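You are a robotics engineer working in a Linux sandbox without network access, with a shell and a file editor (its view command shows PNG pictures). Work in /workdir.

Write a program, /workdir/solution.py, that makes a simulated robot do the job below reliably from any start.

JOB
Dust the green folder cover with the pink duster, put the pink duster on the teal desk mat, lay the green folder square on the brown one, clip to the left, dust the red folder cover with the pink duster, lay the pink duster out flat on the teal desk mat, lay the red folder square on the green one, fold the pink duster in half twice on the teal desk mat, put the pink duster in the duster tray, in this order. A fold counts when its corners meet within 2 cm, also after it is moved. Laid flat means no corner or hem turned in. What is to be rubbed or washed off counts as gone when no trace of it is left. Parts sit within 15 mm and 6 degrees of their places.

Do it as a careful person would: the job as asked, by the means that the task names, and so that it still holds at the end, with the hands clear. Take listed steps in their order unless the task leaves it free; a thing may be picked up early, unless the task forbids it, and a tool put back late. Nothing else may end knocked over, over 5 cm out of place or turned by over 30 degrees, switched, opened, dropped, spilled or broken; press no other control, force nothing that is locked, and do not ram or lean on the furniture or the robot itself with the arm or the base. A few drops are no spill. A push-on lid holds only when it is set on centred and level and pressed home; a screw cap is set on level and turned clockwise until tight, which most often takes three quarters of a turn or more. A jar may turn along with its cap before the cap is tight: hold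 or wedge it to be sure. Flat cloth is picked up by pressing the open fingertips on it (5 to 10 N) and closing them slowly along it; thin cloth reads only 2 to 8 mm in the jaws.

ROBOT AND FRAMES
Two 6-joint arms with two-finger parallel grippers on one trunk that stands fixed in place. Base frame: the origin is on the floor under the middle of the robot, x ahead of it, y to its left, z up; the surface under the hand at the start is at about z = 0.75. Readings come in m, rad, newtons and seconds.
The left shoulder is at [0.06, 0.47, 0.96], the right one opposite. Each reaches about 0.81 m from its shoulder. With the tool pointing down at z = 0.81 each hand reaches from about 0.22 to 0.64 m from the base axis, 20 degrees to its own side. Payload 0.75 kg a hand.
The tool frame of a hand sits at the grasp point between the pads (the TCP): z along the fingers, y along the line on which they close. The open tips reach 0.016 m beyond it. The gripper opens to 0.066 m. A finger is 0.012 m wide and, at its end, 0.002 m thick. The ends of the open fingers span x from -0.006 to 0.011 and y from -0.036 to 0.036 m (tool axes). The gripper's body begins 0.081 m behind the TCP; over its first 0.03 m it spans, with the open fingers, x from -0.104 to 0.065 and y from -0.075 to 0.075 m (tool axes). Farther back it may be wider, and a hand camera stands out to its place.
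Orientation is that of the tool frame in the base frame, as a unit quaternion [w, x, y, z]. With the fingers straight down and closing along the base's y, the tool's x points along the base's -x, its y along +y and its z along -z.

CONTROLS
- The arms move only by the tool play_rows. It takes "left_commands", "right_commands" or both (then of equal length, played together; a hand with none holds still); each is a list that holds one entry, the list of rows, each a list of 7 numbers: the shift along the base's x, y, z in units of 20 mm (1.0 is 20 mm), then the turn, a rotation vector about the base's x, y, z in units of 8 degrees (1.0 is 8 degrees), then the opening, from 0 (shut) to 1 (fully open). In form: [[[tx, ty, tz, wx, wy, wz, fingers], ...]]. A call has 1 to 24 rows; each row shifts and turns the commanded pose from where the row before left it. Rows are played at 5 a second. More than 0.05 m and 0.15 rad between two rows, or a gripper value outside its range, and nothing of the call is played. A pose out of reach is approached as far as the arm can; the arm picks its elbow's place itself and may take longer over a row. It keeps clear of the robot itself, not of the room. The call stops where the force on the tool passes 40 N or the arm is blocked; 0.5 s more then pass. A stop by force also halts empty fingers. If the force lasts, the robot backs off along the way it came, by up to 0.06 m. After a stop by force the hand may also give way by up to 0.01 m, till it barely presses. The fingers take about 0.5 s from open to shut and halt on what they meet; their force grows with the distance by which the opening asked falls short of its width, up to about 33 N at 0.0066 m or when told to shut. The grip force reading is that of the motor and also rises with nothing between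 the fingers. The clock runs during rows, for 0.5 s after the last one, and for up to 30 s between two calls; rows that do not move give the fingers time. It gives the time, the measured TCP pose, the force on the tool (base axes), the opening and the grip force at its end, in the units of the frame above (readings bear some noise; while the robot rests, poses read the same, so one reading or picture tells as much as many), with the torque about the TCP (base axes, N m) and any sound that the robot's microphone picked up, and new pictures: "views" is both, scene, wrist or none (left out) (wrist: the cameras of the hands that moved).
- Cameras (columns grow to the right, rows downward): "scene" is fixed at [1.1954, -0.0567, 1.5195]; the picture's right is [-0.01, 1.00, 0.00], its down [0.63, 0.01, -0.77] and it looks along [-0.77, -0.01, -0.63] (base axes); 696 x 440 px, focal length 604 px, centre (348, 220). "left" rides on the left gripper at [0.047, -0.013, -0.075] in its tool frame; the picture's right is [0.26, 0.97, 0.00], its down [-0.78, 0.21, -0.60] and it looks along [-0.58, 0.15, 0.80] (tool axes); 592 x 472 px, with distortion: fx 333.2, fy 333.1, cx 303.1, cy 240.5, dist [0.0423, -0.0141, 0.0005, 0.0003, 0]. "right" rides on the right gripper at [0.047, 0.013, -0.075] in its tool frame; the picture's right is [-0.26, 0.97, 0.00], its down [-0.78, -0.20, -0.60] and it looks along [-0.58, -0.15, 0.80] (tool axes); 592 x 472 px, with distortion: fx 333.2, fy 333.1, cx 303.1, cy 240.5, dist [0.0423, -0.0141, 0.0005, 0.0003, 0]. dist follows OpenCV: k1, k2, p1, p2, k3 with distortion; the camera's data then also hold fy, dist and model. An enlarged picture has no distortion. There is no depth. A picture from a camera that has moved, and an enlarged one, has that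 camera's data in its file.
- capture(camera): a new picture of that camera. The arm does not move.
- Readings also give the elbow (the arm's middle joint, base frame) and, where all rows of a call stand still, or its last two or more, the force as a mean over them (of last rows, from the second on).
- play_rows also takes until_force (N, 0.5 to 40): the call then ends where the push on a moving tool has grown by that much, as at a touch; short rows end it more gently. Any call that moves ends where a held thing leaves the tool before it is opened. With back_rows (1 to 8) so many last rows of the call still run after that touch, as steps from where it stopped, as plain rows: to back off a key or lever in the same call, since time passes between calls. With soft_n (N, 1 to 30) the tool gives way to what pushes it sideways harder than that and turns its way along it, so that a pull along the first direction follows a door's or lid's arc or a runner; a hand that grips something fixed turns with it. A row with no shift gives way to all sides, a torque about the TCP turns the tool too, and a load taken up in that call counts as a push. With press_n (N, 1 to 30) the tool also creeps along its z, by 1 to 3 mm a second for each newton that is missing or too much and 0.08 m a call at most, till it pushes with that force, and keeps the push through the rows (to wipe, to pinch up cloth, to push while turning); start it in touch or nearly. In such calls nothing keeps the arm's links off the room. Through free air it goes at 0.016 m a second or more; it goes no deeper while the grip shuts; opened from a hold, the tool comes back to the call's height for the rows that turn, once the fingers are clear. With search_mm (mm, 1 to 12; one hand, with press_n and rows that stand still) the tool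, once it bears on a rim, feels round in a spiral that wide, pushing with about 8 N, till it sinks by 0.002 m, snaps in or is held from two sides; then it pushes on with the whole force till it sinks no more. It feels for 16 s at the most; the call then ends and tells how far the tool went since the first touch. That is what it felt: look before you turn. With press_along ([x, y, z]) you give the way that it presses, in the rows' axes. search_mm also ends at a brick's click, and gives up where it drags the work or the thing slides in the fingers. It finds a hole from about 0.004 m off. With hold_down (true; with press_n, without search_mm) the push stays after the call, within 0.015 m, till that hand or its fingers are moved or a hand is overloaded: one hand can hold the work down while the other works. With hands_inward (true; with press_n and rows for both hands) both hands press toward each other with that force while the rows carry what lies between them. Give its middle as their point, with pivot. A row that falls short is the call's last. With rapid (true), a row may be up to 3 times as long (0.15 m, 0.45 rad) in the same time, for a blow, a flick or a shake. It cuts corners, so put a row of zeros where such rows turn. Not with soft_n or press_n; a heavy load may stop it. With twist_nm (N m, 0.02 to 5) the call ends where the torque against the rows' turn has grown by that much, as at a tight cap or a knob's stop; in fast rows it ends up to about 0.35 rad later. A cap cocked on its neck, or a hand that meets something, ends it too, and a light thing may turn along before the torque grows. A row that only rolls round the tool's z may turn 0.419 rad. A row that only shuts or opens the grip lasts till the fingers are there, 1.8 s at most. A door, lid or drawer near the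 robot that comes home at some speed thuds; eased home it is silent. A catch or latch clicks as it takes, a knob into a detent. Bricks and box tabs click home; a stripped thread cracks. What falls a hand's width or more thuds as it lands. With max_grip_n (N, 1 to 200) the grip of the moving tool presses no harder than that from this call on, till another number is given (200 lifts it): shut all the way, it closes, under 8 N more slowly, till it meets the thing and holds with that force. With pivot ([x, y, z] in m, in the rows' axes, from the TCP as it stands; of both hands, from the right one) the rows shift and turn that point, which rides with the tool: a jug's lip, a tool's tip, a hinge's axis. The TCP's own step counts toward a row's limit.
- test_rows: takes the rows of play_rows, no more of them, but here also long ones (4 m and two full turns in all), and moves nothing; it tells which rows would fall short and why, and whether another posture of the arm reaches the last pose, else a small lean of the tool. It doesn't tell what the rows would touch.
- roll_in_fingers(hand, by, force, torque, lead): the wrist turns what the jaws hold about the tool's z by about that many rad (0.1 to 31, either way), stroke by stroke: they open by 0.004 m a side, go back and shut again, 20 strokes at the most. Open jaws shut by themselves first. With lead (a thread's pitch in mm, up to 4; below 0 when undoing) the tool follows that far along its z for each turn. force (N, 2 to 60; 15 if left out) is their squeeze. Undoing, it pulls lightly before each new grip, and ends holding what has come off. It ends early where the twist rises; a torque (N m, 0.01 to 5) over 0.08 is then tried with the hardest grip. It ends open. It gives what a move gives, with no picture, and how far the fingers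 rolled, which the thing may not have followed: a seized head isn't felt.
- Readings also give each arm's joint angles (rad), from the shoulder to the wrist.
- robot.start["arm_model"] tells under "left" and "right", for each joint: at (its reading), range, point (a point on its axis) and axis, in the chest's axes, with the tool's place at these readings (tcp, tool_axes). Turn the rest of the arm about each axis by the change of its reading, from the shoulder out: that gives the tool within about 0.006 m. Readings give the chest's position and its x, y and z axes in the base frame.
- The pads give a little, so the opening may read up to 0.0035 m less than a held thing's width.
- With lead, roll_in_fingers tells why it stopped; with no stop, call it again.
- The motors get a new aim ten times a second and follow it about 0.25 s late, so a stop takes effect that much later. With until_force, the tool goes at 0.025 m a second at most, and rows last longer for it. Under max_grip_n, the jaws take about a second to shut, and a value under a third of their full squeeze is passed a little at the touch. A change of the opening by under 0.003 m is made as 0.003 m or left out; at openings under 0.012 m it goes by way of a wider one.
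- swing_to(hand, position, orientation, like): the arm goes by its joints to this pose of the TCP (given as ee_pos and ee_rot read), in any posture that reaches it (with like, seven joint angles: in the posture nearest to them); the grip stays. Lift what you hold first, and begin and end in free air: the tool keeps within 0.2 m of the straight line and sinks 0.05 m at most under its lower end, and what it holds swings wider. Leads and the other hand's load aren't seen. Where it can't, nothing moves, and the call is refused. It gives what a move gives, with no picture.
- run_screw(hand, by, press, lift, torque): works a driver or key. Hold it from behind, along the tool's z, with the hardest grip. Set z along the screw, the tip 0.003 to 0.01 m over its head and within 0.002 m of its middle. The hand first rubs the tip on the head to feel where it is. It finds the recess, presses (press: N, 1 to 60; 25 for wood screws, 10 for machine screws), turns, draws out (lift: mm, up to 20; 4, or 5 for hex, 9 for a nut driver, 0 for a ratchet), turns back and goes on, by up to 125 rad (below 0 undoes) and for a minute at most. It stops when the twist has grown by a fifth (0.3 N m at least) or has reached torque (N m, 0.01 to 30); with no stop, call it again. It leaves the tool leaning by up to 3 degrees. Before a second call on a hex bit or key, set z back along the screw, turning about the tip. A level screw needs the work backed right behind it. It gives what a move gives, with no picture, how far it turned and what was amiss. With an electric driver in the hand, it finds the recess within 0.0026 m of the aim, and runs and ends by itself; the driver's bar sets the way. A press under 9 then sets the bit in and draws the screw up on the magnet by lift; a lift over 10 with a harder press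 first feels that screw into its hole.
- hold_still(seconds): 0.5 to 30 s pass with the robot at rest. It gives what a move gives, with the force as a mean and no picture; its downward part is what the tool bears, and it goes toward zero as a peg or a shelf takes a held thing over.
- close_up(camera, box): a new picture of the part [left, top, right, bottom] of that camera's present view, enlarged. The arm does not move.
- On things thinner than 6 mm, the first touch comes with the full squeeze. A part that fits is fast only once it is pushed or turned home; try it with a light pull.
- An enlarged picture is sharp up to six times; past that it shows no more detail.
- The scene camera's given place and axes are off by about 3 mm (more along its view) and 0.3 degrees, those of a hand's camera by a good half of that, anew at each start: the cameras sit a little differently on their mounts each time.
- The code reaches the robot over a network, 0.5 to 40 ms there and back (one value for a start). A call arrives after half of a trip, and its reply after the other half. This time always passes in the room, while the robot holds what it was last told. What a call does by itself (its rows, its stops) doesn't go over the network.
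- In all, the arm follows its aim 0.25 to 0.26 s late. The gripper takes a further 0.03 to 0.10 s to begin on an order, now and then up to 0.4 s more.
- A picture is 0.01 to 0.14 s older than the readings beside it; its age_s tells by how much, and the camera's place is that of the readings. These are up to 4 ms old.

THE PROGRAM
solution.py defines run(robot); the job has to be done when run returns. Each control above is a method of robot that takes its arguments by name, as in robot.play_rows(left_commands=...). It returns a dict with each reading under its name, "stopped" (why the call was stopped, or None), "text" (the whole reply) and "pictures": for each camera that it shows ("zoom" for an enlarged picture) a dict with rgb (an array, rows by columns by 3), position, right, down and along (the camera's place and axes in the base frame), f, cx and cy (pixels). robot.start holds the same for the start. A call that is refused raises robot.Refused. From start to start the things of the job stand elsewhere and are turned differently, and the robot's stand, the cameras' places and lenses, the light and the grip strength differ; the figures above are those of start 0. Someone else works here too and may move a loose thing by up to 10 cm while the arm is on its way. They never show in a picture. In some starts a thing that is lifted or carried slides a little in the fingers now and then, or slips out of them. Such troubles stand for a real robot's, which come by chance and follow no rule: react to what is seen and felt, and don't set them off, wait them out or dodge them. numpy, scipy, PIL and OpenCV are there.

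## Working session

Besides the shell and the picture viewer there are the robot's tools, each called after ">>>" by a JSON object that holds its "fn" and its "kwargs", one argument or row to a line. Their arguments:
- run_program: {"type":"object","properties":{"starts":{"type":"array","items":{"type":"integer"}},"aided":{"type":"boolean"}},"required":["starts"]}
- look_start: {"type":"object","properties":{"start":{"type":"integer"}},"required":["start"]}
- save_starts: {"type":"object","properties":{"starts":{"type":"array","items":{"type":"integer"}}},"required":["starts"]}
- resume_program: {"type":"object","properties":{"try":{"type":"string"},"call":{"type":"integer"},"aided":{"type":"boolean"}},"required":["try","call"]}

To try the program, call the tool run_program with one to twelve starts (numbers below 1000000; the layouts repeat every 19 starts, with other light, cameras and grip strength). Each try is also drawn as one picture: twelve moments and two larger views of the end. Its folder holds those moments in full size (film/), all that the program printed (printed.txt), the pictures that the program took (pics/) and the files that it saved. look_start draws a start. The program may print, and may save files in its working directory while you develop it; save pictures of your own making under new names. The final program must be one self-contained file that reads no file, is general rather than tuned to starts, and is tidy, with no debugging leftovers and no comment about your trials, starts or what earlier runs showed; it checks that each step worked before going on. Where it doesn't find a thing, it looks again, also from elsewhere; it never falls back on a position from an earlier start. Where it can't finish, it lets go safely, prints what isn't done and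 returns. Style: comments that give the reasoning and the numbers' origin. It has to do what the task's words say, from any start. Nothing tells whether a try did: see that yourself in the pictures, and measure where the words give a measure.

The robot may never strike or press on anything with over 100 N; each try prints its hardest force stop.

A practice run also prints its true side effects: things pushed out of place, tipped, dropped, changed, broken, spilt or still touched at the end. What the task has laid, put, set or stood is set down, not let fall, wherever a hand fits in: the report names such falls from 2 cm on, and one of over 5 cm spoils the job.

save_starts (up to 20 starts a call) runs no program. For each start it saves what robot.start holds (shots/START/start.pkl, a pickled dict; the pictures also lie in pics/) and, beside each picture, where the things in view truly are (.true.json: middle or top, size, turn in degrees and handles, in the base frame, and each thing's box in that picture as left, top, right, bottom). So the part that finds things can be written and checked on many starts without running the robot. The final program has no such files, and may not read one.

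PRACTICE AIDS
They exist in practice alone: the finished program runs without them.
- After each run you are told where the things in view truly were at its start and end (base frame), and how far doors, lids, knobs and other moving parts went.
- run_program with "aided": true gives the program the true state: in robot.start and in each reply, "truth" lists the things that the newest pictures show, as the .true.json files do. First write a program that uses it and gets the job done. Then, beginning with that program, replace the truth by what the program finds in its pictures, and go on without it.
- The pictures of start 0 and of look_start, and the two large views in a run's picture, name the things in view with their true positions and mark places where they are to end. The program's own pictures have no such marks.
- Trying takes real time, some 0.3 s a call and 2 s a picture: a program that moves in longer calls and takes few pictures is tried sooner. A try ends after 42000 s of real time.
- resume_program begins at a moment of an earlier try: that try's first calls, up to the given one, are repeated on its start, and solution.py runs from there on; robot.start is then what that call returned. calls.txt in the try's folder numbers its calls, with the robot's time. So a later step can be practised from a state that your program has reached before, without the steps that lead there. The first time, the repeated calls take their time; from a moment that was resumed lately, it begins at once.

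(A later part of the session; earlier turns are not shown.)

```bash
cd /workdir; cat dev/m_job.py
```

```text
# ----------------------------------------------------------------------------- the desk

DUSTER_LENGTH, DUSTER_WIDTH = 0.270, 0.297      # along and across its stripes
SHAPES = {"teal": (MAT_SIZE, MAT_OUTLINE, 0.004), "pale": (TRAY_SIZE, TRAY_OUTLINE, 0.035)}
NAMES = {"teal": "desk mat", "pale": "tray"}
# The cover, which ends 22 mm short of the spine, as 10 by 6 patches of about 35 mm.
PATCHES = np.array([(u, v) for u in np.linspace(-0.164, 0.164, 10) for v in np.linspace(-0.093, 0.0775, 6)])


def level(v):
    return unit(v * vec(1, 1, 0))


def azimuth(v):
    return np.degrees(np.arctan2(v[1], v[0]))


def park(*hands):
    """Take empty hands up and back to their waiting places."""
    for hand in hands:
        hand.go_by(hand.upright)
    paths = [hand.path() for hand in hands]
    for path in paths:
        path.to(at_height(path.tip, max(path.tip[2], 0.90)))
        path.to(vec(np.clip(path.tip[0] - 0.08, 0.24, 0.40), (path.tip[1] + path.hand.park[1]) / 2, 1.0))
        path.to(path.hand.park, path.hand.park_rot, JAW)
    play(*paths)
    for hand in hands:
        hand.settle()


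def locate(view, colour, height, near=None, tilt_doubt=1e-4):
    """Pose of a rigid thing in one picture and the share of its outline that is seen.
    It is sought at the place given, or else all over the desk."""
    size, shape, thickness = SHAPES.get(colour, (FOLDER_SIZE, FOLDER_OUTLINE, FOLDER_THICKNESS))
    image = without_fingers(likeness(view, colour), view.hand)
    if near is None:
        pose, _ = search_pose(view, image, height, size, shape, thickness)
    else:
        pose, _ = fit_pose(view, image, Pose(*near.middle[:2], height, near.yaw), shape, thickness)
    if colour == "pale":
        image, thickness = lit_face(view, image, pose, size), 0.0
    elif colour != "teal":
        # A folder shows the edge of its top, except at the spine, which is coloured down to its foot.
        image, thickness = np.where(spine_zone(view, pose), image, lit_face(view, image, pose, size)), thickness * (shape[1][:, 1:2] > 0.9)
    pose, share = refine_pose(view, image, pose, shape, thickness, tilt_doubt)
    # Beyond the arms' reach there are other things of like colours.
    return pose, share * (pose.middle[0] < 0.70)


class Desk:
    """Finds the things of the job, with the scene camera and from the hands."""

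    def __init__(self, robot, left, right):
        self.robot, self.left, self.right = robot, left, right
        self.gain, self.whole, self.mat = 1.0, View(robot.start["pictures"]["scene"]), None
        self.seen_well = {}     # for each colour, whether the scene camera showed most of that thing

    def look(self):
        return View(self.robot.capture(camera="scene")["pictures"]["scene"], self.gain)

    def look_at(self, pose, half=0.22):
        box = self.whole.box([pose.at(u, v) for u in (-half, half) for v in (-half, half)])
        return View(self.robot.close_up(camera="scene", box=box)["pictures"]["zoom"], self.gain)

    def from_scene(self, colour, height, near):
        pose, share = (near, 0.0) if near is None else locate(self.look_at(near), colour, height, near)
        if share < 0.75:
            found, _ = locate(self.look(), colour, height)
            pose, share = max(locate(self.look_at(found), colour, height, found), (pose, share), key=lambda entry: entry[1])
        return pose, share

    def from_hand(self, colour, height, near):
        """From this far behind and above, a folder lies clear of the fingers in the hand's picture. The hand's
        turn is some degrees off there, which the mat's outline in the same picture puts right."""
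        hand, side = (self.left, 1) if near.middle[1] > 0.05 else (self.right, -1)
        play(hand.path().to(vec(max(near.middle[0] - 0.22, 0.16), near.middle[1] - side * 0.09, 1.13), pointing(0, 5), JAW), views="wrist")
        view, tcp = hand.view(), hand.tcp
        park(hand)
        if self.mat and colour != "teal":
            rotation, shift, support = fit_camera_to_mat(view, self.mat, tcp, (0.004, 0.06))
            view = view.corrected(rotation, tcp, shift) if support >= 20 else view
        return max((locate(view, colour, height, guess, 0.006) for guess in (near, None)), key=lambda entry: entry[1])

    def find(self, colour, height, near=None):
        """The pose of the thing of that colour whose top is at that height. Where the scene camera does not
        show it well, a free hand looks: first where the thing is expected, then all along the desk."""
        looks = [(self.from_scene, near, 0.6)]
        if not (self.left.holding or self.right.holding):
            places = [near] * (near is not None) + [Pose(0.47, y, height, 0) for y in (0.25, -0.12, -0.5)]
            looks += [(self.from_hand, place, 0.5) for place in places]
        for look, place, enough in looks + [(self.from_scene, near, 0.38)]:
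            pose, share = look(colour, height, place)
            note_find(self, look.__name__, colour, pose, share) #D
            if share > enough:
                self.seen_well[colour] = enough >= 0.6
                return pose
        raise Failed(f"the {NAMES.get(colour, colour + ' folder')} was not found")

    def find_mat(self):
        first = self.mat is None
        self.mat = self.find("teal", MAT_TOP, self.mat)
        if first:
            self.gain = colour_gain(self.look_at(self.mat), self.mat)

    def has_moved(self, colour, pose, least=0.008):
        """Whether a thing, which a hand may now partly hide, has left the pose by at least that much."""
        now, share = locate(self.look_at(pose), colour, pose.middle[2], pose)
        note("# moved?", colour, mm(now.middle - pose.middle), round(share, 2)) #D
        return share < 0.2 or np.linalg.norm(now.middle - pose.middle) > least

    def follow(self, colour, pose, least=0.012):
        """The pose of a thing that is now partly covered: the one given, unless it is clearly seen
        at least that far from it. Of a thing that the scene camera shows poorly, only a large move is believed."""
        least = least if self.seen_well[colour] else max(least, 0.025)
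        if self.has_moved(colour, pose):
            now, share = self.from_scene(colour, pose.middle[2], pose)
            note_find(self, "follow", colour, now, share) #D
            if share > 0.33 and least < np.linalg.norm(now.middle - pose.middle) < 0.13:
                return now
        return pose

    def protrusion(self, colour, pose):
        """Where a covered folder shows most beyond its outline at that pose: the point of its edge, the
        outward direction and how far. As wood is brown too, the brown one is judged by its spine alone,
        and half of that has to show."""
        view = self.look_at(pose)
        image, worst = likeness(view, colour), (pose.middle, pose.left, 0.0)
        stations, normals = silhouette(view, pose, outline(FOLDER_CORNERS, 0.04), 0.0)
        for outward in [pose.left] if colour == "brown" else [pose.left, -pose.left, pose.ahead, -pose.ahead]:
            points = stations[normals @ outward > 0.99]
            offsets, clarities = np.transpose([find_hem(view, image, point, outward, 0.06, FOLDER_THICKNESS) for point in points])
            offsets = offsets * (clarities > 0.35) * (offsets > 0)
            # Weighting by the offsets picks the middle of a shifted side, and the end of a turned one.
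            weights = offsets / (offsets.sum() + 1e-9)
            if np.count_nonzero(offsets) >= (len(points) / 2 if colour == "brown" else 2) and weights @ offsets > worst[2]:
                worst = weights @ (points + np.outer(offsets, outward)), outward, weights @ offsets
        return worst

    def greyness(self, colour, cover):
        """For each patch of a cover, its weakest colour channel over its strongest; NaN where it is hidden.
        Dust adds 0.1 to 0.2, and the camera's grain up to 0.01."""
        view = self.look_at(cover)
        keep("cover", view, dict(cover=cover.__dict__)) #D
        spots = Plan(Pose(0, 0, 0, 0), -0.010, 0.0101, -0.010, 0.0101, 0.002).points.reshape(-1, 3)
        points = cover.middle + (np.c_[PATCHES, np.zeros(len(PATCHES))][:, None] + spots) @ cover.axes.T
        colours = np.array([np.median(view.sample(view.rgb[..., channel], points), axis=1) for channel in range(3)])
        seen = np.median(view.sample(likeness(view, colour), points), axis=1) > 0.3
        return np.where(seen, colours.min(0) / (colours.max(0) + 1e-6), np.nan)

    def duster_outline(self):
        """Corners of the duster's silhouette: near left, near right, far right, far left.
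        Also the share of the area between them that the cloth fills."""
        mat = self.mat
        view = self.look_at(mat, 0.30)
        image, plan = likeness(view, "pale"), Plan(mat.moved(0, 0, z=CLOTH_TOP - MAT_TOP), -0.3, 0.3, -0.32, 0.32, 0.002)
        labels, count = ndimage.label(ndimage.binary_opening(view.sample(image, plan.points) > 0.5, iterations=2))
        on_mat = (np.abs(plan.local[..., :2]) < vec(*MAT_SIZE) / 2).all(-1)
        weight = np.bincount(labels.ravel(), (np.nan_to_num(view.sample(likeness(view, "pink"), plan.points)) + on_mat).ravel())
        if not count or weight[1:].max() < 800:
            raise Failed("the duster is not on the mat")
        points = plan.points[labels == 1 + weight[1:].argmax()]
        angle = np.radians((cv2.minAreaRect(np.float32(points[:, :2]))[2] + 45) % 90 - 45)
        ahead, left = turn(Z, angle).T[:2]
        corners = []
        for u, v in ((-1, 1), (-1, -1), (1, -1), (1, 1)):
            rough = points[(points @ (u * ahead + v * left)).argmax()]
            fine = find_corner(view, image, rough, u * ahead, v * left, reach=0.015)
            corners.append(rough if fine is None else fine)
        corners = np.array(corners)
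        return corners, len(points) * plan.cell**2 / (cv2.contourArea(np.float32(corners[:, :2])) + 1e-6)

    def strip_corner(self, guess, first, second):
        """A corner of the silhouette of the duster folded once, which is two layers high."""
        view = self.look_at(Pose(*guess, 0), 0.10)
        return find_corner(view, likeness(view, "pale"), at_height(guess, MAT_TOP + 0.012), first, second, 0.011)


def shortfall(corners):
    """By how much the shortest side or diagonal falls short of that of the duster lying flat."""
    diagonal = np.hypot(DUSTER_LENGTH, DUSTER_WIDTH)
    flat = {(0, 1): DUSTER_WIDTH, (2, 3): DUSTER_WIDTH, (1, 2): DUSTER_LENGTH, (0, 3): DUSTER_LENGTH, (0, 2): diagonal, (1, 3): diagonal}
    return max(length - np.linalg.norm(corners[a] - corners[b]) for (a, b), length in flat.items())


# ----------------------------------------------------------------------------- the duster

INSET = 0.020                   # the corners are held this far in from the side hems
SPAN = DUSTER_WIDTH - 2 * INSET
BITE = 0.023                    # how much of a single hem goes into the jaws
FIRM = 0.0021                   # a hem that is well in the jaws reads 2.2 mm or more, and less as it works its way out
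GRIP_FORCE = 28                 # N; with no force given, the jaws stall on cloth at 3 to 6 N
# The top layer of the first fold comes to lie inside the second one, which pushes its ends out by 19 mm in all
# (pi times the cloth's thickness). Laid this far to the right, it stands out as much at either end.
TOP_SHIFT = 0.012
MIDWAY = 0.065                  # from the hems of the duster folded once to its middle


class Bite:
    """A pinch at an edge of the duster: one finger stands on the mat outside the edge, the other on the
    cloth. Closing turns the edge up between the jaws, which then hold it by its faces."""

    def __init__(self, hand, edge, inward, yaw, depth, gap, lean, roll=0.0):
        self.hand, self.inward, self.opening, self.landed = hand, inward, depth + gap, None
        half_rise = self.opening / 2 * np.sin(np.radians(lean))
        self.tip = at_height(edge + inward * (depth - self.opening / 2), MAT_TOP + half_rise + 0.001)
        rot = turn(inward, np.radians(roll)) @ pointing(yaw, lean, azimuth(inward))
        # Any further lean that the reach needs is about the closing line, so that both tips stay down.
        self.rot = hand.within_reach(self.tip + 0.02 * Z, rot, rot[:, 1], 0.013)
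        if self.rot[2, 2] > -0.68:
            self.rot = hand.within_reach(self.tip, hand.within_reach(self.tip, rot, margin=-0.01), rot[:, 1], 0.01)


def hover(bites, back=0.0):
    paths = [b.hand.path().to(b.tip - back + vec(-0.02, 0, 0.19), b.rot, JAW).to(b.tip - back + 0.11 * Z, b.rot, step=0.025) for b in bites]
    play(*paths, views="wrist")


def pinch(bites, press, follow=0.0):
    """Carry out the bites and lift a little. follow is how far the hand is sent inward as it closes, in half
    openings: a little over 1, as the arm gives, keeps the inner finger still, so that it drags no layer along."""
    play(*[b.hand.path().to(b.tip + 0.05 * Z, b.rot, b.opening, step=0.025) for b in bites])
    log("low", bites, wrist=True) #D
    steer(*[(b.hand, b.tip + 0.022 * Z, b.rot) for b in bites])
    steer(*[(b.hand, b.tip + 0.003 * Z, b.rot) for b in bites], step=0.008)
    for bite in bites:
        bite.landed = bite.hand.tip
    log("down", bites) #D
    paths = [b.hand.path().to(rows=4).by(b.inward * follow * b.opening / 2, grip=0, rows=4).to(rows=3) for b in bites]
    play(*paths, press_n=press, press_along=[0, 0, -1], max_grip_n=GRIP_FORCE)
    log("shut", bites) #D
    for bite in bites:
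        # The push has left the aim about 8 mm under the tips, wherever it was before.
        bite.hand.aim = at_height(bite.hand.aim, bite.hand.tip[2] - 0.008)
    play(*[b.hand.path().to(b.hand.tip + 0.045 * Z + 0.012 * b.inward, step=0.015) for b in bites], views="wrist")
    log("lifted", bites) #D


def let_go(hands, outward, opening):
    """Open so that the inner finger stays put and the turned-up edge falls flat, then rise."""
    for hand in hands:
        hand.holding = False
    play(*[hand.path().by(outward * opening / 2, grip=opening, rows=4).by(0.09 * Z, step=0.025) for hand in hands])


def put_back(bites):
    steer(*[(b.hand, at_height(b.hand.tip - 0.012 * b.inward, b.tip[2] + 0.010), b.rot) for b in bites])
    let_go([b.hand for b in bites], -bites[0].inward, bites[0].opening)
    park(*[b.hand for b in bites])


class Duster:
    """Everything that is done with the duster."""

    def __init__(self, desk):
        self.desk = desk
        self.left, self.right = self.hands = desk.left, desk.right
        self.held = {}          # for each hand on the hem, its orientation with the hem along y
        self.dusty = {}         # for each cover, its greyness before it was wiped
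        self.regrips = 0        # how often the duster may still be taken anew while this cover is wiped
        self.eased = 0.0        # N, by how much less this cover is pressed since it went along with the duster
        self.packet = None      # the corner where the folded duster's hems meet, and the way from there to its fold
< truncated lines 265-877 >
...] / 2)
        push(self.left, spine, level(folder.middle - spine), distance, pusher, JAW)
        log("slid", at=folder) #D
        if hold_tray:
            play(self.right.path().by(-0.08 * folder.left + 0.008 * Z, step=0.015))
        park(self.left, self.right)
        return self.desk.find(colour, folder.middle[2], to_right(folder, distance))

    def slide_out(self, colour, folder):
        """Slide the folder until a finger fits under its tab and the right hand reaches there; returns where it
        then lies. At first the green one overhangs the red one by 28 mm, and the red one lies flush with the tray."""
        goal = min((0.046 if colour == "red" else 0.032) + 0.006 * self.missed[colour], 0.058)
        for farther in np.arange(0, 0.055, 0.002):
            if self.right.reaches(*tab_grip(to_right(folder, goal - self.slid[colour] + farther), 0)[:2]):
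                break
        if colour == "green":
            # Its middle stays 3 cm inside the red one, so that it cannot tip.
            goal = min(goal + farther, 0.068)
        elif farther > 0.007 and not self.tray_drawn:
            # Pushed out farther, the red one would ride up the finger at the tray; so the tray first goes along.
            folder, self.tray_drawn = self.push_spine(colour, folder, farther, False), True
        short = 0.0
        for _ in range(3):
            distance = goal - self.slid[colour]
            if distance < 0.007:
                break
            was, folder = folder, self.push_spine(colour, folder, distance + short, colour == "red")
            gained = np.clip(-was.local(folder.middle)[1], 0, distance + 0.03)
            self.slid[colour] += gained
            short = np.clip(short + distance - gained, 0, 0.010)
        return folder

    def take_bearings(self, colour, folder, doubt, reach):
        """Correct the right hand's readings by where its camera sees the folder.
        Sloping, the hand is up to 3 cm from where it would be by its upright bearings."""
        hand = self.right
        rotation, shift, support = fit_camera_to_folder(hand.view(), colour, folder, hand.tcp, doubt, reach)
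        note("# bearings", support, mm(shift), np.degrees(Rotation.from_matrix(rotation).as_rotvec()).round(1)) #D
        keep("V1" if reach > 40 else "V2", hand.view(), dict(folder=folder.__dict__, colour=colour)) #D
        if support >= 80:
            hand.correct(rotation, shift)
            self.sloping = hand.bearings

    def pick(self, colour, folder):
        """Take the folder by its tab, deeper after each miss, and lift it."""
        hand, aim = self.right, to_right(folder, -0.003 * self.missed[colour])
        tip, rot, snug = tab_grip(aim, 0)
        back = -rot[:, 2]
        hand.go_by(self.sloping or hand.upright)
        play(hand.path().to(tip + 0.11 * back + 0.07 * Z, rot, snug + 0.015), views="wrist")
        if self.desk.has_moved(colour, folder):
            raise Failed(f"the {colour} folder was moved")
        self.take_bearings(colour, folder, (0.012, 0.06), 70)
        play(hand.path().to(tip + 0.11 * back, rot, step=0.025), views="wrist")
        self.take_bearings(colour, folder, (0.004, 0.015), 16)
        steer((hand, tip + 0.065 * back, rot), step=0.015)
        steer((hand, tip + 0.02 * back, rot), step=0.012)
        steer((hand, tip, rot), step=0.010)
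        log("tab", at=folder) #D
        path, lag = hand.path().to(grip=snug, rows=2), np.clip(hand.aim - hand.tip, -0.012, 0.012)
        for share in np.linspace(0, 1, 8)[1:]:
            tip, rot, snug = tab_grip(aim, share)
            path.to(tip + lag + 0.010 * Z, rot, snug - 0.004, step=0.015)
        self.taken_from = folder
        play(path.to(grip=0).to(rows=3), max_grip_n=200)
        log("raised", at=folder) #D
        if not 0.009 < hand.width < 0.020:
            self.missed[colour] += 1
            raise Failed(f"the {colour} folder is not in the jaws")
        hand.holding = True
        play(hand.path().by(0.055 * Z - 0.015 * folder.left, step=0.02))

    def carry_over(self, place):
        tip, rot, _ = tab_grip(place, 1)
        play(self.right.path().to(at_height(tip, max(self.right.aim[2], tip[2] + 0.08)), rot, step=0.03))
        log("carried", at=place) #D

    def put(self, place):
        """Set the spine down first, then lower the tab, which ends overhanging, with the lower finger free.
        In this posture the hand may truly be 25 mm lower than it reads. So the jaws open wide enough for
        the lower finger to meet the desk before the upper one levers the folder up, and go down in steps."""
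        hand = self.right
        tip, rot, _ = tab_grip(place, 1)
        steer((hand, tip + 0.04 * Z, rot), step=0.015)
        lag = np.clip(hand.aim - hand.tip, -0.012, 0.012)
        play(hand.path().to(tip + lag + 0.004 * Z, rot, step=0.008))
        hand.holding, self.taken_from = False, None
        path = hand.path()
        for share in np.linspace(1, 0, 8)[1:]:
            tip, rot, snug = tab_grip(place, share)
            more = 0.014 * (1 - share)
            path.to(tip + lag + upper_side(rot) * more / 2 + 0.010 * Z, rot, snug + 0.006 + more, step=0.012)
        play(path)
        feel_down(hand, 0.006, 6, 6.5)
        log("lowered", at=place) #D
        path = hand.path().to(at_height(hand.aim, hand.tip[2] + 0.007), rows=2)
        play(path.by(-0.07 * place.left, step=0.012).by(0.10 * Z - 0.015 * place.left))
        park(hand)

    def put_back(self):
        """Lay the folder in the jaws down where it was taken from."""
        place = self.taken_from
        self.carry_over(place)
        self.put(place)

    def square(self, colour, onto, near):
        """Push the folder by its edges until it lies square on the one beneath; returns its pose."""
        under = self.beneath
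        place = under.moved(0, 0, z=FOLDER_THICKNESS)
        folder = self.desk.find(colour, place.middle[2], near)
        extra = {}      # for each way of pushing, by how much it has fallen short
        for attempt in range(14):
            log("square", at=place) #D
            ahead, left, _ = folder.local(place.middle)
            point, outward, dragged = self.desk.protrusion(onto, under)
            note("# protrudes", round(dragged * 1000), outward.round()) #D
            if dragged > 0.010 and attempt < 9:
                # It has taken the lower one along, which is pushed back.
                rot = pointing(np.degrees(under.yaw) + 90 * (abs(outward @ under.left) > 0.5))
                push(self.right, point, -outward, dragged, rot, 0.03, FOLDER_THICKNESS)
                folder = folder.moved(*(-outward * dragged)[:2])
                if outward @ under.left > 0.5 and left + dragged > 0.012:
                    # It has caught on the lower one's hinge seam, and needs a run-up to get over that.
                    push(self.right, folder.at(0, FOLDER_SIZE[1] / 2), -folder.left, 0.025, rot, JAW)
                    folder = to_right(folder, 0.025)
                park(self.right)
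                folder = self.desk.find(colour, place.middle[2], folder)
                continue
            twist = place.yaw - folder.yaw
            if np.hypot(ahead, left) > 0.13:
                raise Failed(f"the {colour} folder is not on the stack")
            # Well inside the 15 mm and 6 degrees allowed, which leaves room for the camera's error.
            slack = 1.0 if attempt < 4 else 1.6
            if np.hypot(ahead, left) < 0.006 * slack and abs(twist) < np.radians(2.4) * slack:
                return folder
            if abs(ahead) > abs(left) + 0.12 * abs(twist):
                way, direction = ("ahead", np.sign(ahead)), np.sign(ahead) * folder.ahead
                point, distance = folder.middle - direction * FOLDER_SIZE[0] / 2, abs(ahead)
                rot, opening = pointing(np.degrees(folder.yaw)), JAW
            else:
                # A push off the middle turns the folder; 0.027 m2 is its gyration about the pushed edge.
                # The step at the tab's end is avoided.
                station = np.clip(0.027 * twist / (left or 1e-6), -0.14, 0.14)
                station = max(station, 0.016) if station > -0.004 else min(station, -0.024)
                distance = left + station * twist
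                way, direction = ("left", np.sign(distance)), np.sign(distance) * folder.left
                tab = TAB if station < 0 < distance else 0.0
                point, distance = folder.at(station, 0) - direction * (FOLDER_SIZE[1] / 2 + tab), abs(distance)
                rot, opening = pointing(np.degrees(folder.yaw) + 90), 0.0
            push(self.right, point, direction, max(distance + extra.get(way, 0), 0.001), rot, opening)
            park(self.right)
            pushed, folder = folder.local(point), self.desk.find(colour, place.middle[2], folder.moved(*(direction * distance)[:2]))
            extra[way] = extra.get(way, 0) + np.clip(distance - (folder.at(*pushed) - point) @ direction, -0.005, 0.005)
        raise Failed(f"the {colour} folder does not lie square")

    def stack(self, colour, height, onto, onto_height):
        """Lay the folder on the top of the stack. Called again, it goes on from where the folder then is."""
        if self.stack_top is None:
            self.stack_top = self.desk.find(onto, onto_height, self.desk.mat.moved(0, -0.335))
        folder = self.desk.find(colour, height)
        if np.linalg.norm((folder.middle - self.stack_top.middle)[:2]) > 0.15:
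            if self.tray is None:
                self.tray = to_right(folder, -0.012)
            # Only on the tray is there room for a finger beneath it.
            if self.dropped and folder.middle[1] < self.tray.middle[1] - 0.15:
                raise Failed(f"the {colour} folder has fallen where it cannot be picked up")
            folder = self.slide_out(colour, folder)
            self.stack_top = self.desk.find(onto, onto_height, self.stack_top)
            self.pick(colour, folder)
            self.carry_over(self.beside_stack())
            # The carried folder hides and shades much of the stack, so only a large move is believed.
            self.stack_top = self.desk.follow(onto, self.stack_top, 0.025)
            self.put(self.beside_stack())
        # The bottom of the stack may stay where it is now; a folder that has shifted on it is pushed back.
        self.beneath = self.desk.follow(onto, self.stack_top, 0.008 if onto == "brown" else 0.030)
        self.stack_top = self.square(colour, onto, to_right(self.beneath, OVERHANG))

    def keep_square(self):
        """Square the stack again if its top has been knocked askew since it was laid."""
        was = self.stack_top
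        now = self.desk.find("red", was.middle[2], was)
        if np.linalg.norm(now.middle - was.middle) < 0.008 and abs(now.yaw - was.yaw) < np.radians(3):
            return
        # If the stack has moved as a whole, nothing shows under its top, and it is left alone.
        for depth, colour in enumerate(("green", "brown"), 1):
            if self.desk.protrusion(colour, now.moved(0, 0, z=-depth * FOLDER_THICKNESS))[2] > 0.010:
                self.stack_top = self.square("red", "green", now)
                return

    def replace_tray(self):
        """If the tray has gone along with the red folder, draw it back by a wall, with the fingers inside it."""
        for _ in range(4):
            tray = self.desk.find("pale", TRAY_TOP, self.tray)
            off = tray.local(self.tray.middle)[:2]
            log("tray", at=tray) #D
            if np.linalg.norm(off) < 0.030 and off[1] < 0.025:
                return
            axis = np.abs(off).argmax()
            direction = np.sign(off[axis]) * tray.axes[:, axis]
            wall, rot = tray.middle + direction * (TRAY_SIZE[axis] / 2 - 0.004), pointing(np.degrees(tray.yaw) - 90 * axis)
            push(self.left, wall, direction, min(abs(off[axis]) - 0.010, 0.06), rot, JAW, feel=-0.03)
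            park(self.left)

    def beside_stack(self):
        return to_right(self.stack_top.moved(0, 0, z=FOLDER_THICKNESS), OVERHANG)


# ----------------------------------------------------------------------------- the job

# The tops of the folders: brown on another one, red on the tray, and green on red.
BROWN_TOP, RED_TOP, GREEN_TOP = TABLE_TOP + 2 * FOLDER_THICKNESS, TRAY_TOP + FOLDER_THICKNESS, TRAY_TOP + 2 * FOLDER_THICKNESS


def let_go_safely(duster, folders):
    """After a step has gone wrong: set down what is held and take the hands clear."""
    if folders.taken_from is not None and duster.right.holding:
        if duster.right.width > 0.009:
            folders.put_back()
        else:
            folders.dropped = True
    folders.taken_from = None
    duster.set_down()
    for hand in duster.hands:
        # A sloping hand may have a finger under a folder, so it draws back before it rises.
        sloping = hand.rot[2, 2] > -0.65
        path = hand.path().to(hand.tip + 0.006 * Z, grip=max(hand.grip, 0.05 if sloping else 0.03), rows=3)
        play(path.by(-0.07 * level(hand.rot[:, 2]) if sloping else 0.05 * Z, step=0.015))
    park(*duster.hands)


def run(robot):
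    desk = Desk(robot, Hand(robot, LEFT), Hand(robot, RIGHT))
    duster, folders = Duster(desk), Folders(desk)
    G["job"] = duster #D
    steps = {
        "clear the view": lambda: park(*duster.hands),
        "find the desk mat": desk.find_mat,
        "dust the green cover": lambda: duster.dust("green", GREEN_TOP),
        "put the duster on the mat": duster.lay_flat,
        "lay the green folder on the brown one": lambda: folders.stack("green", GREEN_TOP, "brown", BROWN_TOP),
        "dust the red cover": lambda: duster.dust("red", RED_TOP),
        "lay the duster out flat": duster.lay_flat,
        "lay the red folder on the green one": lambda: folders.stack("red", RED_TOP, "green", BROWN_TOP + FOLDER_THICKNESS),
        "put the tray back in its place": folders.replace_tray,
        "fold the duster twice": lambda: duster.fold_twice(folders.stack_top),
        "put the duster in the tray": lambda: duster.into_tray(folders.tray),
        "leave the stack square": folders.keep_square,
    }
    steps = choose(steps, duster, folders) #D
    for index, (name, step) in enumerate(steps.items()):
        for _ in range(3):
            note("###", name) #D
            try:
                step()
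                break
            except (Failed, robot.Refused) as trouble:
                note(traceback.format_exc()) #D
                print(f"Could not {name}: {trouble}")
            for _ in range(3):
                try:
                    let_go_safely(duster, folders)
                    break
                except (Failed, robot.Refused) as trouble:
                    print(f"While taking the hands clear: {trouble}")
        else:
            print("Not done: " + "; ".join(list(steps)[index:]) + ".")
            return
    print("Done.")
```

```bash
cd /workdir; sed -n 265,560p dev/m_job.py
```

```text
        self.reached_tray = False

    def calibrate(self, hand, new_posture=False):
        """Correct the hand's readings by where its camera sees the mat's outline."""
        doubt, most = ((0.004, 0.06), 0.022) if new_posture or not hand.calibrated else ((0.002, 0.015), 0.010)
        rotation, shift, support = fit_camera_to_mat(hand.view(), self.desk.mat, hand.tcp, doubt)
        note("# cal", hand.side, support, mm(shift), np.degrees(Rotation.from_matrix(rotation).as_rotvec()).round(1)) #D
        # A larger shift comes of something that lies over the mat's edge, unless it undoes an earlier one.
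        if support >= 25 and (np.linalg.norm(shift) < most or np.linalg.norm(hand.shift + shift) < np.linalg.norm(hand.shift)):
            hand.correct(rotation, shift)
            hand.upright = hand.bearings
            if not hand.calibrated:
                hand.calibrated, hand.gain = True, colour_gain(hand.view(), self.desk.mat)

    def corner_bites(self, corners, depth, lean):
        left = level(corners[0] - corners[1])
        ahead = np.cross(left, Z)
        # With the tips nearer than 0.245 m the hands' bodies would meet; leaning apart gains 3.8 mm a degree.
        roll = np.clip((0.245 + 2 * INSET - np.linalg.norm(corners[0] - corners[1])) / 0.0038, 0, 30)
        return [Bite(hand, corner - side * INSET * left, ahead, azimuth(ahead) - side * 90, depth, 0.009, lean, -side * roll)
                for hand, corner, side in zip(self.hands, corners, (1, -1))]

    def corners_from_hands(self, guesses, reach):
        """The left and right near corners of the cloth on the mat, each as the hand over it sees it."""
        left = level(guesses[0] - guesses[1])
        views = [hand.view() for hand in self.hands]
        return [find_corner(view, likeness(view, "pale"), guess, -np.cross(left, Z), side * left, reach=reach)
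                for view, guess, side in zip(views, guesses, (1, -1))]

    def take_near_corners(self):
        """Take the duster by its two near corners, one in each hand. Where it lies folded once, the hands
        lean less, so that the outer fingers pass over the lower layer and take the top one alone."""
        for attempt in range(6):
            self.desk.find_mat()
            corners, _ = self.desk.duster_outline()
            note_corners("scene", corners, range(4)) #D
            if np.linalg.norm(corners[0] - corners[1]) < 0.17:
                raise Failed("the duster lies too bunched for two hands")
            doubled = max(np.linalg.norm(corners[:2] - corners[:1:-1], axis=1)) < 0.7 * DUSTER_LENGTH
            lean = 5 - attempt % 3 * 2 if doubled else 9
            hover(self.corner_bites(corners, BITE, lean))
            if self.desk.has_moved("teal", self.desk.mat) and attempt < 2:
                park(*self.hands)
                continue
            for hand in self.hands:
                self.calibrate(hand)
            seen = self.corners_from_hands(corners, 0.02)
            note_corners("wrist", seen, (0, 1)) #D
            if attempt < 2 and all(corner is None for corner in seen):
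                park(*self.hands)
                continue
            near_left, near_right = (old if new is None else new for old, new in zip(corners, seen))
            near_left = near_left - doubled * TOP_SHIFT * level(near_left - near_right)
            bites = self.corner_bites([near_left, near_right], BITE + 0.002 * (attempt % 3), lean)
            pinch(bites, 6 + attempt / 2)
            least, most = (EMPTY, 0.0036) if doubled else (FIRM if attempt < 2 else EMPTY, JAW)
            if all(least < hand.width < most for hand in self.hands):
                for bite in bites:
                    bite.hand.holding = True
                    self.held[bite.hand] = turn(Z, -np.radians(azimuth(bite.inward))) @ bite.rot
                return
            put_back(bites)
        raise Failed("the duster's corners could not be picked up")

    def hem_ends(self, hem):
        """The hands' places for the held hem to lie taut across that pose."""
        return [(hand, hem.at(0, side * (SPAN / 2 + 0.002), 0.003), hem.axes @ self.held[hand])
                for hand, side in zip(self.hands, (1, -1))]

    def lay_down(self):
        """The free hem lands first; the hands come back and down on an arc that keeps the cloth taut and
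        drags it by 2 cm, so that no hem stays turned under."""
        mat = self.desk.mat
        ends, ahead, length = self.hem_ends(Pose(*mat.at(-0.145 + BITE, 0), mat.yaw)), mat.ahead, DUSTER_LENGTH - BITE
        travel(ends, [ahead * (length + 0.032) + Z * (length + 0.05)], 0.04)
        arc = [(1.0, 1.0), (0.46, 0.69), (0.18, 0.37), (0.04, 0.145)]
        travel(ends, [ahead * (length + 0.032) + Z * (length + 0.025)] + [ahead * (out * length + 0.012) + Z * up * length for out, up in arc])
        steer(*[(hand, tip + 0.008 * Z, rot) for hand, tip, rot in ends])
        let_go(self.hands, -ahead, BITE + 0.009)
        park(*self.hands)

    def lay_by_corner(self, hand):
        """Lay down the duster that hangs from one hand only: drawn along the mat's diagonal, it opens out."""
        mat, side = self.desk.mat, 1 if hand is self.left else -1
        end, rot = mat.at(-0.145 + BITE, side * SPAN / 2), mat.axes @ self.held[hand]
        inward = level(mat.at(DUSTER_LENGTH, -side * DUSTER_WIDTH) - mat.middle)
        travel([(hand, end, rot)], [inward * out + Z * up for out, up in ((0.22, 0.38), (0.22, 0.32), (0.08, 0.20), (0.01, 0.08), (0.0, 0.03))], 0.03)
        steer((hand, end + 0.011 * Z, rot))
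        let_go([hand], -mat.ahead, BITE + 0.009)
        park(hand)

    def set_down(self):
        """Lay the duster on the mat, by as many corners as are still in the fingers."""
        for hand in self.hands:
            hand.holding &= hand.width > EMPTY
        holders = [hand for hand in self.hands if hand.holding]
        if holders:
            play(*[hand.path().to(at_height(hand.aim, max(hand.aim[2], 0.95)), step=0.03) for hand in self.hands])
        if len(holders) == 2:
            self.lay_down()
        elif holders:
            park(*[hand for hand in self.hands if not hand.holding])
            self.lay_by_corner(*holders)

    def lies_flat(self):
        corners, filled = self.desk.duster_outline()
        note_corners(f"laid short={shortfall(corners) * 1000:.0f} filled={filled:.2f}", corners, range(4)) #D
        # The least that can turn in, a corner's tip, shortens a diagonal by 19 mm.
        return shortfall(corners) < 0.014 and filled > 0.95

    def lay_flat(self):
        for _ in range(4):
            if not self.left.holding:
                self.take_near_corners()
            self.lay_down()
            if self.lies_flat():
                return
        raise Failed("the duster does not lie flat")

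    # -- dusting

    # The fingertip keeps to this part of a cover, where the folder is supported and cannot tip.
    # The cloth under it cleans about 4 cm to each side, given some 7 cm of rubbing.
    WIPE_LOW, WIPE_HIGH = vec(-0.154, -0.081), vec(0.154, 0.077)

    def whole_cover(self):
        """Strokes over all of a cover: lanes, then round the rim, with a scrub at each corner.
        Along the spine they go away from the robot, as strokes toward it there tend to drag the folder."""
        (near, right), (far, left) = self.WIPE_LOW, self.WIPE_HIGH
        lanes = [[(near, v), (far, v)][::(-1) ** i] for i, v in enumerate(np.linspace(right, left, 7))]
        rim = [vec(far, right), vec(near, right), vec(near, left), vec(far, left)]
        return lanes + [self.scrub(corner) for corner in rim]

    def scrub(self, spot):
        """Twice round a small square that holds the spot."""
        middle = np.clip(spot, self.WIPE_LOW + 0.02, self.WIPE_HIGH - 0.02)
        out = 0.02 * np.sign(middle)
        return [middle + out * signs for signs in [(1, 1), (-1, 1), (1, -1)] * 2 + [(1, 1)]]

    def hold_aside(self):
        """Hang the duster over the robot's stand, where it hides nothing from the scene camera."""
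        travel([(hand, hand.aim, hand.aim_rot) for hand in self.hands], [0.10 * Z], 0.03)
        travel(self.hem_ends(Pose(0.38, 0, 1.12, 0)), [0 * Z, vec(-0.20, 0, 0.04)], 0.04)

    def rub_along(self, tips, step=MAX_SHIFT):
        """The left hand goes through these places. The right one keeps its corner, so that the duster can be
        spread again, and trails behind it, leaning away, with the hem as slack as its reach allows."""
        paths = [hand.path() for hand in self.hands]
        for tip in tips:
            home = at_height(SHOULDER[RIGHT] - tip, 0)
            trailing = tip + np.clip(np.linalg.norm(home) - 0.785, 0.212, 0.245) * unit(home) + 0.07 * Z
            trailing[0] = max(trailing[0], 0.24)
            in_step((paths[0], tip, pointing(-90)), (paths[1], trailing, pointing(90, 35, 60)), step=step)
        play(*paths)

    def working_loose(self):
        return self.regrips > 0 and min(hand.width for hand in self.hands) < FIRM

    def rub(self, cover, strokes, force, has_moved):
        """Carry out the strokes while the cover stays put and the hold is firm.
        Returns those that remain, and whether it has begun on them.
        The arm gives 1 mm for each newton, and its true height is some millimetres off, differently from
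        place to place. So the push that is read after each stroke corrects the heights around its end.
        The joints' friction holds the hand up while it goes down or outward, and down while it comes back;
        it reads as 3, 1.5 and -4 N."""
        self.rub_along([cover.at(-0.10, 0.03, 0.26), cover.at(-0.10, 0.03, 0.20), cover.at(0, 0.03, 0.06), cover.at(0.03, 0.03, 0.025)], 0.04)
        if has_moved():
            return strokes, False
        here, corrections = vec(0.05, 0.03), []
        self.rub_along([cover.at(*here, -0.002)], 0.012)
        touch = np.clip(0.0009 * (self.left.force[2] - 3 - force), -0.006, 0.012)

        def height(spot):
            return touch + np.clip(sum(change * np.exp(-((spot - at)**2).sum() / 0.2**2) for at, change in corrections), -0.009, 0.006)

        for index, stroke in enumerate(strokes):
            if self.working_loose():
                return strokes[index:], True
            for _ in range(3):
                tips = []
                for there in np.array(stroke):
                    way = cover.at(*there) - cover.at(*here)
                    outward = level(cover.at(*here) - SHOULDER[LEFT]) @ way / (np.linalg.norm(way) + 1e-9)
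                    tips += [cover.at(*spot, height(spot) - 0.002 * outward) for spot in (here, there)]
                    here = there
                self.rub_along(tips)
                push = self.left.force[2] + 1.25 - 2.75 * outward
                note("# push", index, round(push, 1), round(height(here) * 1000, 1)) #D
                corrections.append((here, np.clip(0.0005 * (push - force), -0.003, 0.003)))
                if has_moved():
                    return strokes[index:], True
                if push > 1.5:
                    break
        return [], True

    def wipe(self, colour, cover, strokes, force):
        """Carry out the strokes, wherever the cover is moved to meanwhile; returns where it then lies."""
        false_alarms = 0
        for _ in range(8):
            # The arms hide part of the cover, which can make it seem up to 16 mm off; that would come again.
            least = 0.020 if false_alarms else 0.008
            strokes, began = self.rub(cover, strokes, force - self.eased,
                                      lambda: false_alarms < 3 and self.desk.has_moved(colour, cover, least))
            loose = bool(strokes) and self.working_loose()
            self.hold_aside()
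            if loose:
                print("The duster is working loose, and is taken anew.")
                self.regrips -= 1
                self.lay_down()
                self.take_near_corners()
                self.hold_aside()
            was, cover = cover, self.desk.find(colour, cover.middle[2], cover)
            log("wiped", at=cover) #D
            moved = np.linalg.norm(cover.middle - was.middle) > 0.005
            if moved and began:
                self.eased = min(self.eased + 1.5, 2.5)
            if not strokes:
                return cover
            false_alarms += not (moved or loose)
        raise Failed(f"the {colour} folder does not stay put")

    def dust(self, colour, height):
        """Wipe all of the cover twice with 5 N, or less once that has dragged the folder along. A patch is clean
        when it has lost its dust and another wipe takes nothing more off; the others are scrubbed, harder."""
        cover, self.regrips, self.eased = self.desk.find(colour, height), 2, 0.0
        if not self.left.holding:
            self.take_near_corners()
        self.hold_aside()
        cover = self.desk.find(colour, height, cover)
        dusty = self.dusty.setdefault(colour, self.desk.greyness(colour, cover))
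        cover = self.wipe(colour, cover, self.whole_cover(), 5)
        grey, strokes = self.desk.greyness(colour, cover), self.whole_cover()
        for again in range(5):
            cover = self.wipe(colour, cover, strokes, 5 + 0.7 * again)
            before, grey = grey, self.desk.greyness(colour, cover)
            note_dust(dusty, before, grey) #D
            # Under a glint the dust hardly shows; two scrubs that change nothing settle that.
            left_over = (before - grey > 0.015) | (dusty - grey < 0.05) & (again < 2)
            if not left_over.any():
                break
            strokes = [self.scrub(spot) for spot in PATCHES[left_over]]
        if np.mean(dusty - grey < 0.05) > 0.25:
            raise Failed(f"dust is left on the {colour} cover")

    # -- folding

    def first_fold(self, stack):
        """Hang the duster from its near hem, lay its free half down going outward, and come back over it.
        Returns the near corners of the strip."""
        self.take_near_corners()
        # The right hand takes the strip's left end next. The farther left the mat lies, the more that end
        # is shifted and turned toward it, as long as the right hand keeps 3 cm clear of the stack of folders.
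        mat, length = self.desk.mat, DUSTER_LENGTH - BITE
        far = ramp(mat.middle[1], -0.19, -0.11)
        left = max(np.clip(-0.16 - mat.middle[1], -0.03, 0.03) - 0.012 * far, min(stack.middle[1] + 0.298 - mat.middle[1], 0.03))
        hem = Pose(*mat.at(-0.118 + 0.022 * far, left), mat.yaw + np.radians(18) * far)
        ends = self.hem_ends(hem)

        def go(way, step=0.025, **options):
            travel(ends, [hem.ahead * out + Z * up for out, up in way], step, **options)

        travel([(hand, hand.aim, hand.aim_rot) for hand in self.hands], [0.10 * Z], 0.035)
        go([(0.02, length + 0.07), (-0.04, length + 0.06)], 0.035)
        go([(-0.04, length + 0.025), (0, length), (0.54 * length, 0.72 * length), (0.78 * length, 0.44 * length), (0.82 * length, 0.32 * length)])
        go([(0.55 * length, 0.4 * length), (BITE + 0.04, 0.075), (BITE + 0.008, 0.045)], views="wrist")
        guesses = [hem.at(-0.023, side * DUSTER_WIDTH / 2, CLOTH_TOP - MAT_TOP) for side in (1, -1)]
        corners = self.corners_from_hands(guesses, 0.035)
        note_corners("bottom", corners, (3, 2)) #D
        for k, (hand, side) in enumerate(zip(self.hands, (1, -1))):
            if corners[k] is None and corners[1 - k] is not None:
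                # A hand that leans for reach may have its corner out of view, but sees the hem farther in.
                view, corner = hand.view(), corners[1 - k] + side * DUSTER_WIDTH * hem.left
                offset, clarity = find_hem(view, likeness(view, "pale"), corner - side * 0.05 * hem.left, -hem.ahead, 0.025, 0.006)
                corners[k] = corner - hem.ahead * offset * (clarity > 0.35)
                note_corners("derived", corners, (3, 2), False) #D
        if any(corner is None for corner in corners) or abs(np.linalg.norm(corners[0] - corners[1]) - DUSTER_WIDTH) > 0.02:
            raise Failed("the duster's lower half does not lie flat")
        # Let go, the hem that is turned up in the jaws falls outward, to 10 mm less than the bite's depth.
        across = level(corners[0] - corners[1])
        middle = (corners[0] + corners[1]) / 2 + np.cross(across, Z) * (BITE - 0.010) - across * TOP_SHIFT
        goals = [(hand, at_height(middle + side * across * SPAN / 2, MAT_TOP + 0.013), rot) for (hand, _, rot), side in zip(ends, (1, -1))]
        steer(*[(hand, tip + 0.012 * Z, rot) for hand, tip, rot in goals])
        steer(*goals, step=0.008)
        log("placed", [Goal(*g[:2]) for g in goals]) #D
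        let_go(self.hands, -hem.ahead, BITE + 0.009)
        log("fold1", wrist=self.hands) #D
        park(*self.hands)
        return corners

    def take_end(self, end, across, depth, lean):
        """Take both layers of the strip's left end in the right hand; returns the bite."""
        hand, yaw = self.right, azimuth(np.cross(across, Z))
        for attempt in range(3):
            hover([Bite(hand, end, -across, yaw, depth, 0.006, lean)], 0.04 * X)
            self.calibrate(hand, True)
            view = hand.view()
```

```bash
cd /workdir; python tmp/zs.py 028_start10026 70 84; cp tmp/a.png tmp/a1.png; python tmp/zs.py 028_start10029 270 284; cp tmp/a.png tmp/a2.png; python tmp/zs.py 028_start10030 301 314; cp tmp/a.png tmp/a3.png; cat tmp/zs.py; ls -d runs/028* 2>/dev/null | head -3; ls | head -30
```

```text
import sys,glob,cv2,numpy as np
d,a,b=sys.argv[1],int(sys.argv[2]),int(sys.argv[3]); cols=int(sys.argv[4]) if len(sys.argv)>4 else 6; W=int(sys.argv[5]) if len(sys.argv)>5 else 330
T={int(l.split()[0]):l.split()[1] for l in open(f'runs/{d}/calls.txt')}; out=[]
for f in sorted(glob.glob(f'runs/{d}/pics/*.png')):
    n=int(f.split('/')[-1][:3])
    if a<=n<=b and ('zoom' in f or len(sys.argv)>6):
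        im=cv2.imread(f); H=int(W*.72); k=min(W/im.shape[1],H/im.shape[0]); im=cv2.resize(im,None,fx=k,fy=k,interpolation=cv2.INTER_AREA); c=np.zeros((H,W,3),'u1'); c[:im.shape[0],:im.shape[1]]=im[:H,:W]
        cv2.putText(c,f'{n} {T.get(n)}',(3,16),0,.55,(0,255,255),2); out.append(c)
out+=[out[0]*0]*(-len(out)%cols); cv2.imwrite('tmp/a.png',np.vstack([np.hstack(out[i:i+cols]) for i in range(0,len(out),cols)]))
runs/028_start10020
runs/028_start10021
runs/028_start10022
__pycache__
dev
pics
runs
shots
solution.py
start0
tmp
```

View /workdir/tmp/a1.png

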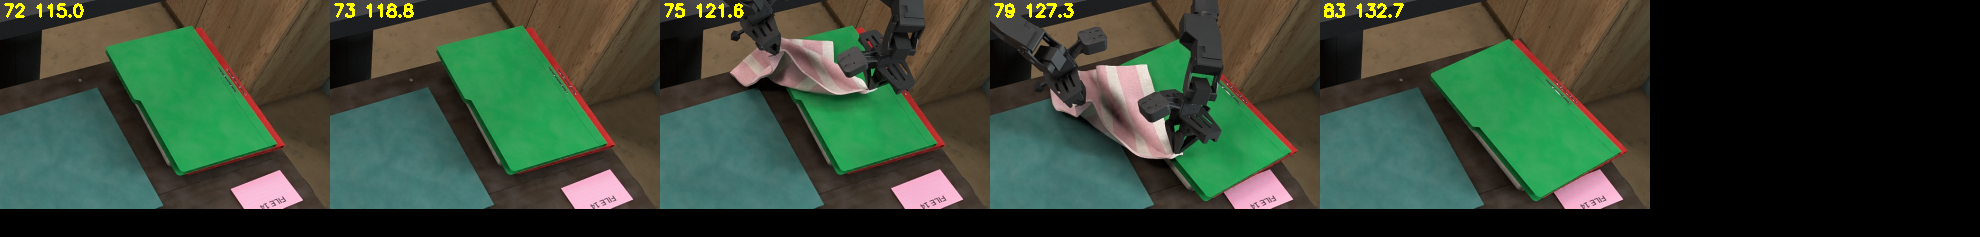

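View /workdir/tmp/a2.png

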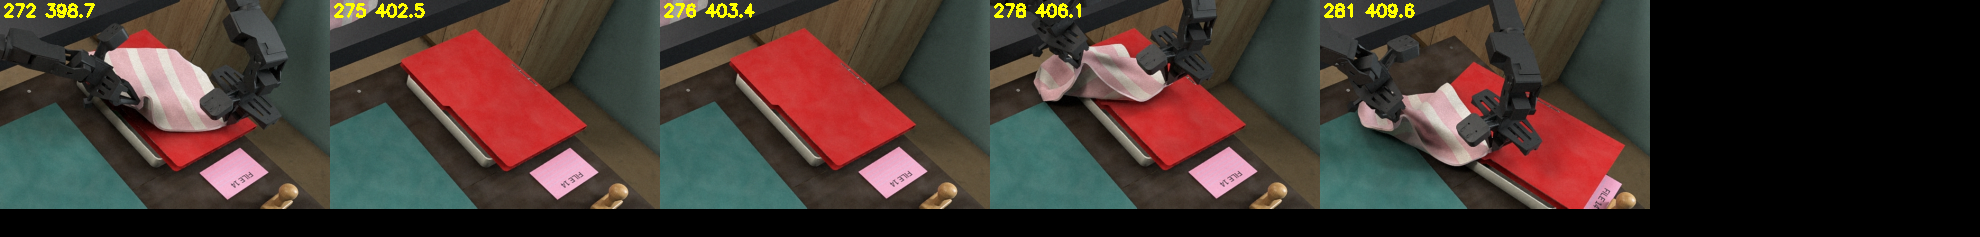

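View /workdir/tmp/a3.png

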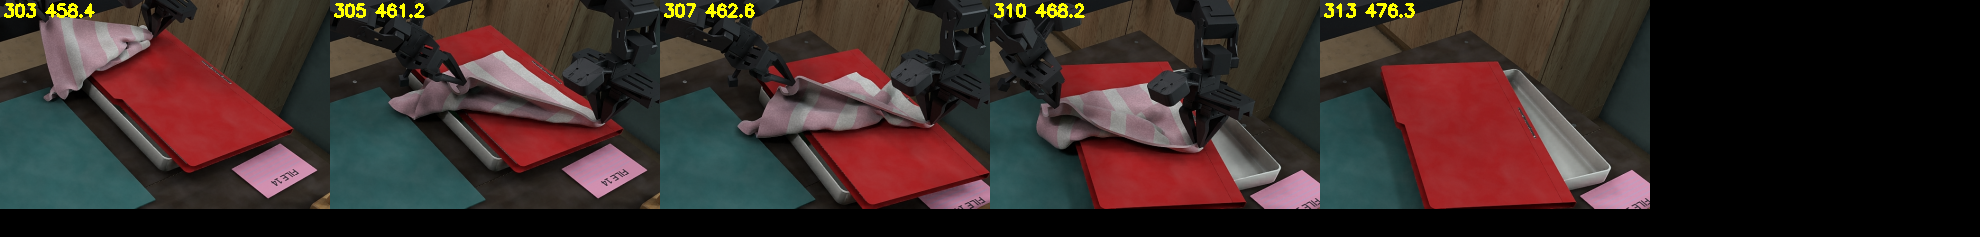

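```bash
cd /workdir; sed -n 60,86p runs/028_start10026/calls.txt | cut -c1-150; echo; sed -n 262,286p runs/028_start10029/calls.txt | cut -c1-150; echo; sed -n 292,316p runs/028_start10030/calls.txt | cut -c1-150
```

```text
60 99.3 s play_rows
61 99.4 s close_up
62 100.5 s play_rows
63 104.1 s play_rows
64 104.1 s close_up
65 105.6 s play_rows
66 109.1 s play_rows
67 109.1 s close_up
68 109.3 s capture
69 109.6 s close_up
70 113.8 s play_rows
71 113.8 s close_up
72 115.0 s play_rows
73 118.8 s play_rows
74 118.8 s close_up
75 121.6 s play_rows
76 121.6 s close_up
77 124.5 s play_rows
78 124.5 s close_up
79 127.3 s play_rows
80 127.3 s close_up
81 130.1 s play_rows
82 130.1 s close_up
83 132.7 s play_rows
84 132.7 s close_up
85 135.7 s play_rows
86 135.7 s close_up

262 384.4 s play_rows
263 384.4 s close_up
264 388.6 s play_rows
265 388.7 s close_up
266 389.9 s play_rows
267 393.2 s play_rows
268 393.3 s close_up
269 396.0 s play_rows
270 396.1 s close_up
271 398.7 s play_rows
272 398.7 s close_up
273 401.5 s play_rows
274 401.5 s close_up
275 402.5 s play_rows
276 403.4 s play_rows
277 404.1 s play_rows
278 406.1 s play_rows
279 406.1 s close_up
280 408.9 s play_rows
281 409.6 s play_rows
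282 409.7 s close_up
283 410.5 s play_rows
284 411.4 s play_rows
285 412.6 s play_rows
286 414.0 s play_rows

292 440.2 s play_rows
293 444.1 s play_rows
294 444.1 s close_up
295 444.2 s close_up
296 447.6 s play_rows
297 451.7 s play_rows
298 453.0 s play_rows
299 455.1 s play_rows
300 457.6 s play_rows
301 458.3 s swing_to
302 458.3 s close_up
303 458.4 s close_up
304 458.5 s close_up
305 461.2 s play_rows
306 461.3 s close_up
307 462.6 s play_rows
308 463.8 s play_rows
309 464.9 s play_rows
310 468.2 s play_rows
311 469.5 s play_rows
312 472.2 s play_rows
313 476.3 s play_rows
314 477.6 s play_rows
315 479.7 s play_rows
316 482.1 s play_rows
```

```bash
cd /workdir; for d in runs/026_start*; do echo "== $d"; awk '/^###/{if($0~/dust/)printf "\n%s\n",$0} /# push/{ if($3==0 && last!=0) printf "\n  "; last=$3; printf "%s:%s(%s) ",$3,$4,$5} /# moved\?/{ if (1) {} } /wiped/{printf " | "}' $d/printed.txt | cut -c1-260; done | grep -v '^$' | head -120
```

```text
== runs/026_start8019
== runs/026_start8020
== runs/026_start8021
== runs/026_start8022
== runs/026_start8024
== runs/026_start8025
== runs/026_start8026
== runs/026_start8027
== runs/026_start8028
== runs/026_start8030
== runs/026_start8032
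== runs/026_start8035
```

```bash
cd /workdir; grep -n "note_dust" -A12 dev/m_dbg.py | head -30; grep -h "# dust\|#dust" runs/026_start*/printed.txt | head -70 | cut -c1-200; diff <(sed -n '/def whole_cover/,/def hold_aside/p' tmp/dev_026/m_job.py) <(sed -n '/def whole_cover/,/def hold_aside/p' dev/m_job.py)
```

```text
58:def note_dust(dusty,before,after):
59-    note('# dust total med',round(np.nanmedian(dusty-after),3),'hidden',np.isnan(dusty-after).sum(),'low',[(i//6,i%6,int((dusty-after)[i]*1000)) for i in np.flatnonzero(dusty-after<.05).tolist()][:14],
60-         'changed',[(i//6,i%6,int((before-after)[i]*1000)) for i in np.flatnonzero(before-after>.012).tolist()][:14])
61-def choose(steps,duster,folders): return steps
62-KEYS={(444,249):0,(444,271):1,(463,272):2,(436,216):3,(386,151):4,(399,188):5,(411,171):6,(458,252):7,(439,227):8,(451,164):9,(385,102):10,(504,257):11,(481,257):12,(499,256):13,(402,167):14,(439,226):15,(424,273):16,(491,262):17,(459,271):18}
63-def layout(robot):
64-    g=[t for t in robot.start['truth'] if t['name']=='green folder' and 'centre' in t][0]['centre']
65-    return min(KEYS.items(),key=lambda e:np.hypot(e[0][0]-g[0]*1000,e[0][1]-g[1]*1000))[1]
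2c2,3
<         """Strokes over all of a cover: lanes, then round the rim, with a scrub at each corner."""
---
>         """Strokes over all of a cover: lanes, then round the rim, with a scrub at each corner.
>         Along the spine they go away from the robot, as strokes toward it there tend to drag the folder."""
4,5c5,6
<         lanes = [[(near, v), (far, v)][::(-1) ** (i + 1)] for i, v in enumerate(np.linspace(left, right, 7))]
<         rim = [vec(near, right), vec(far, right), vec(far, left), vec(near, left), vec(near, right)]
---
>         lanes = [[(near, v), (far, v)][::(-1) ** i] for i, v in enumerate(np.linspace(right, left, 7))]
>         rim = [vec(far, right), vec(near, right), vec(near, left), vec(far, left)]
```

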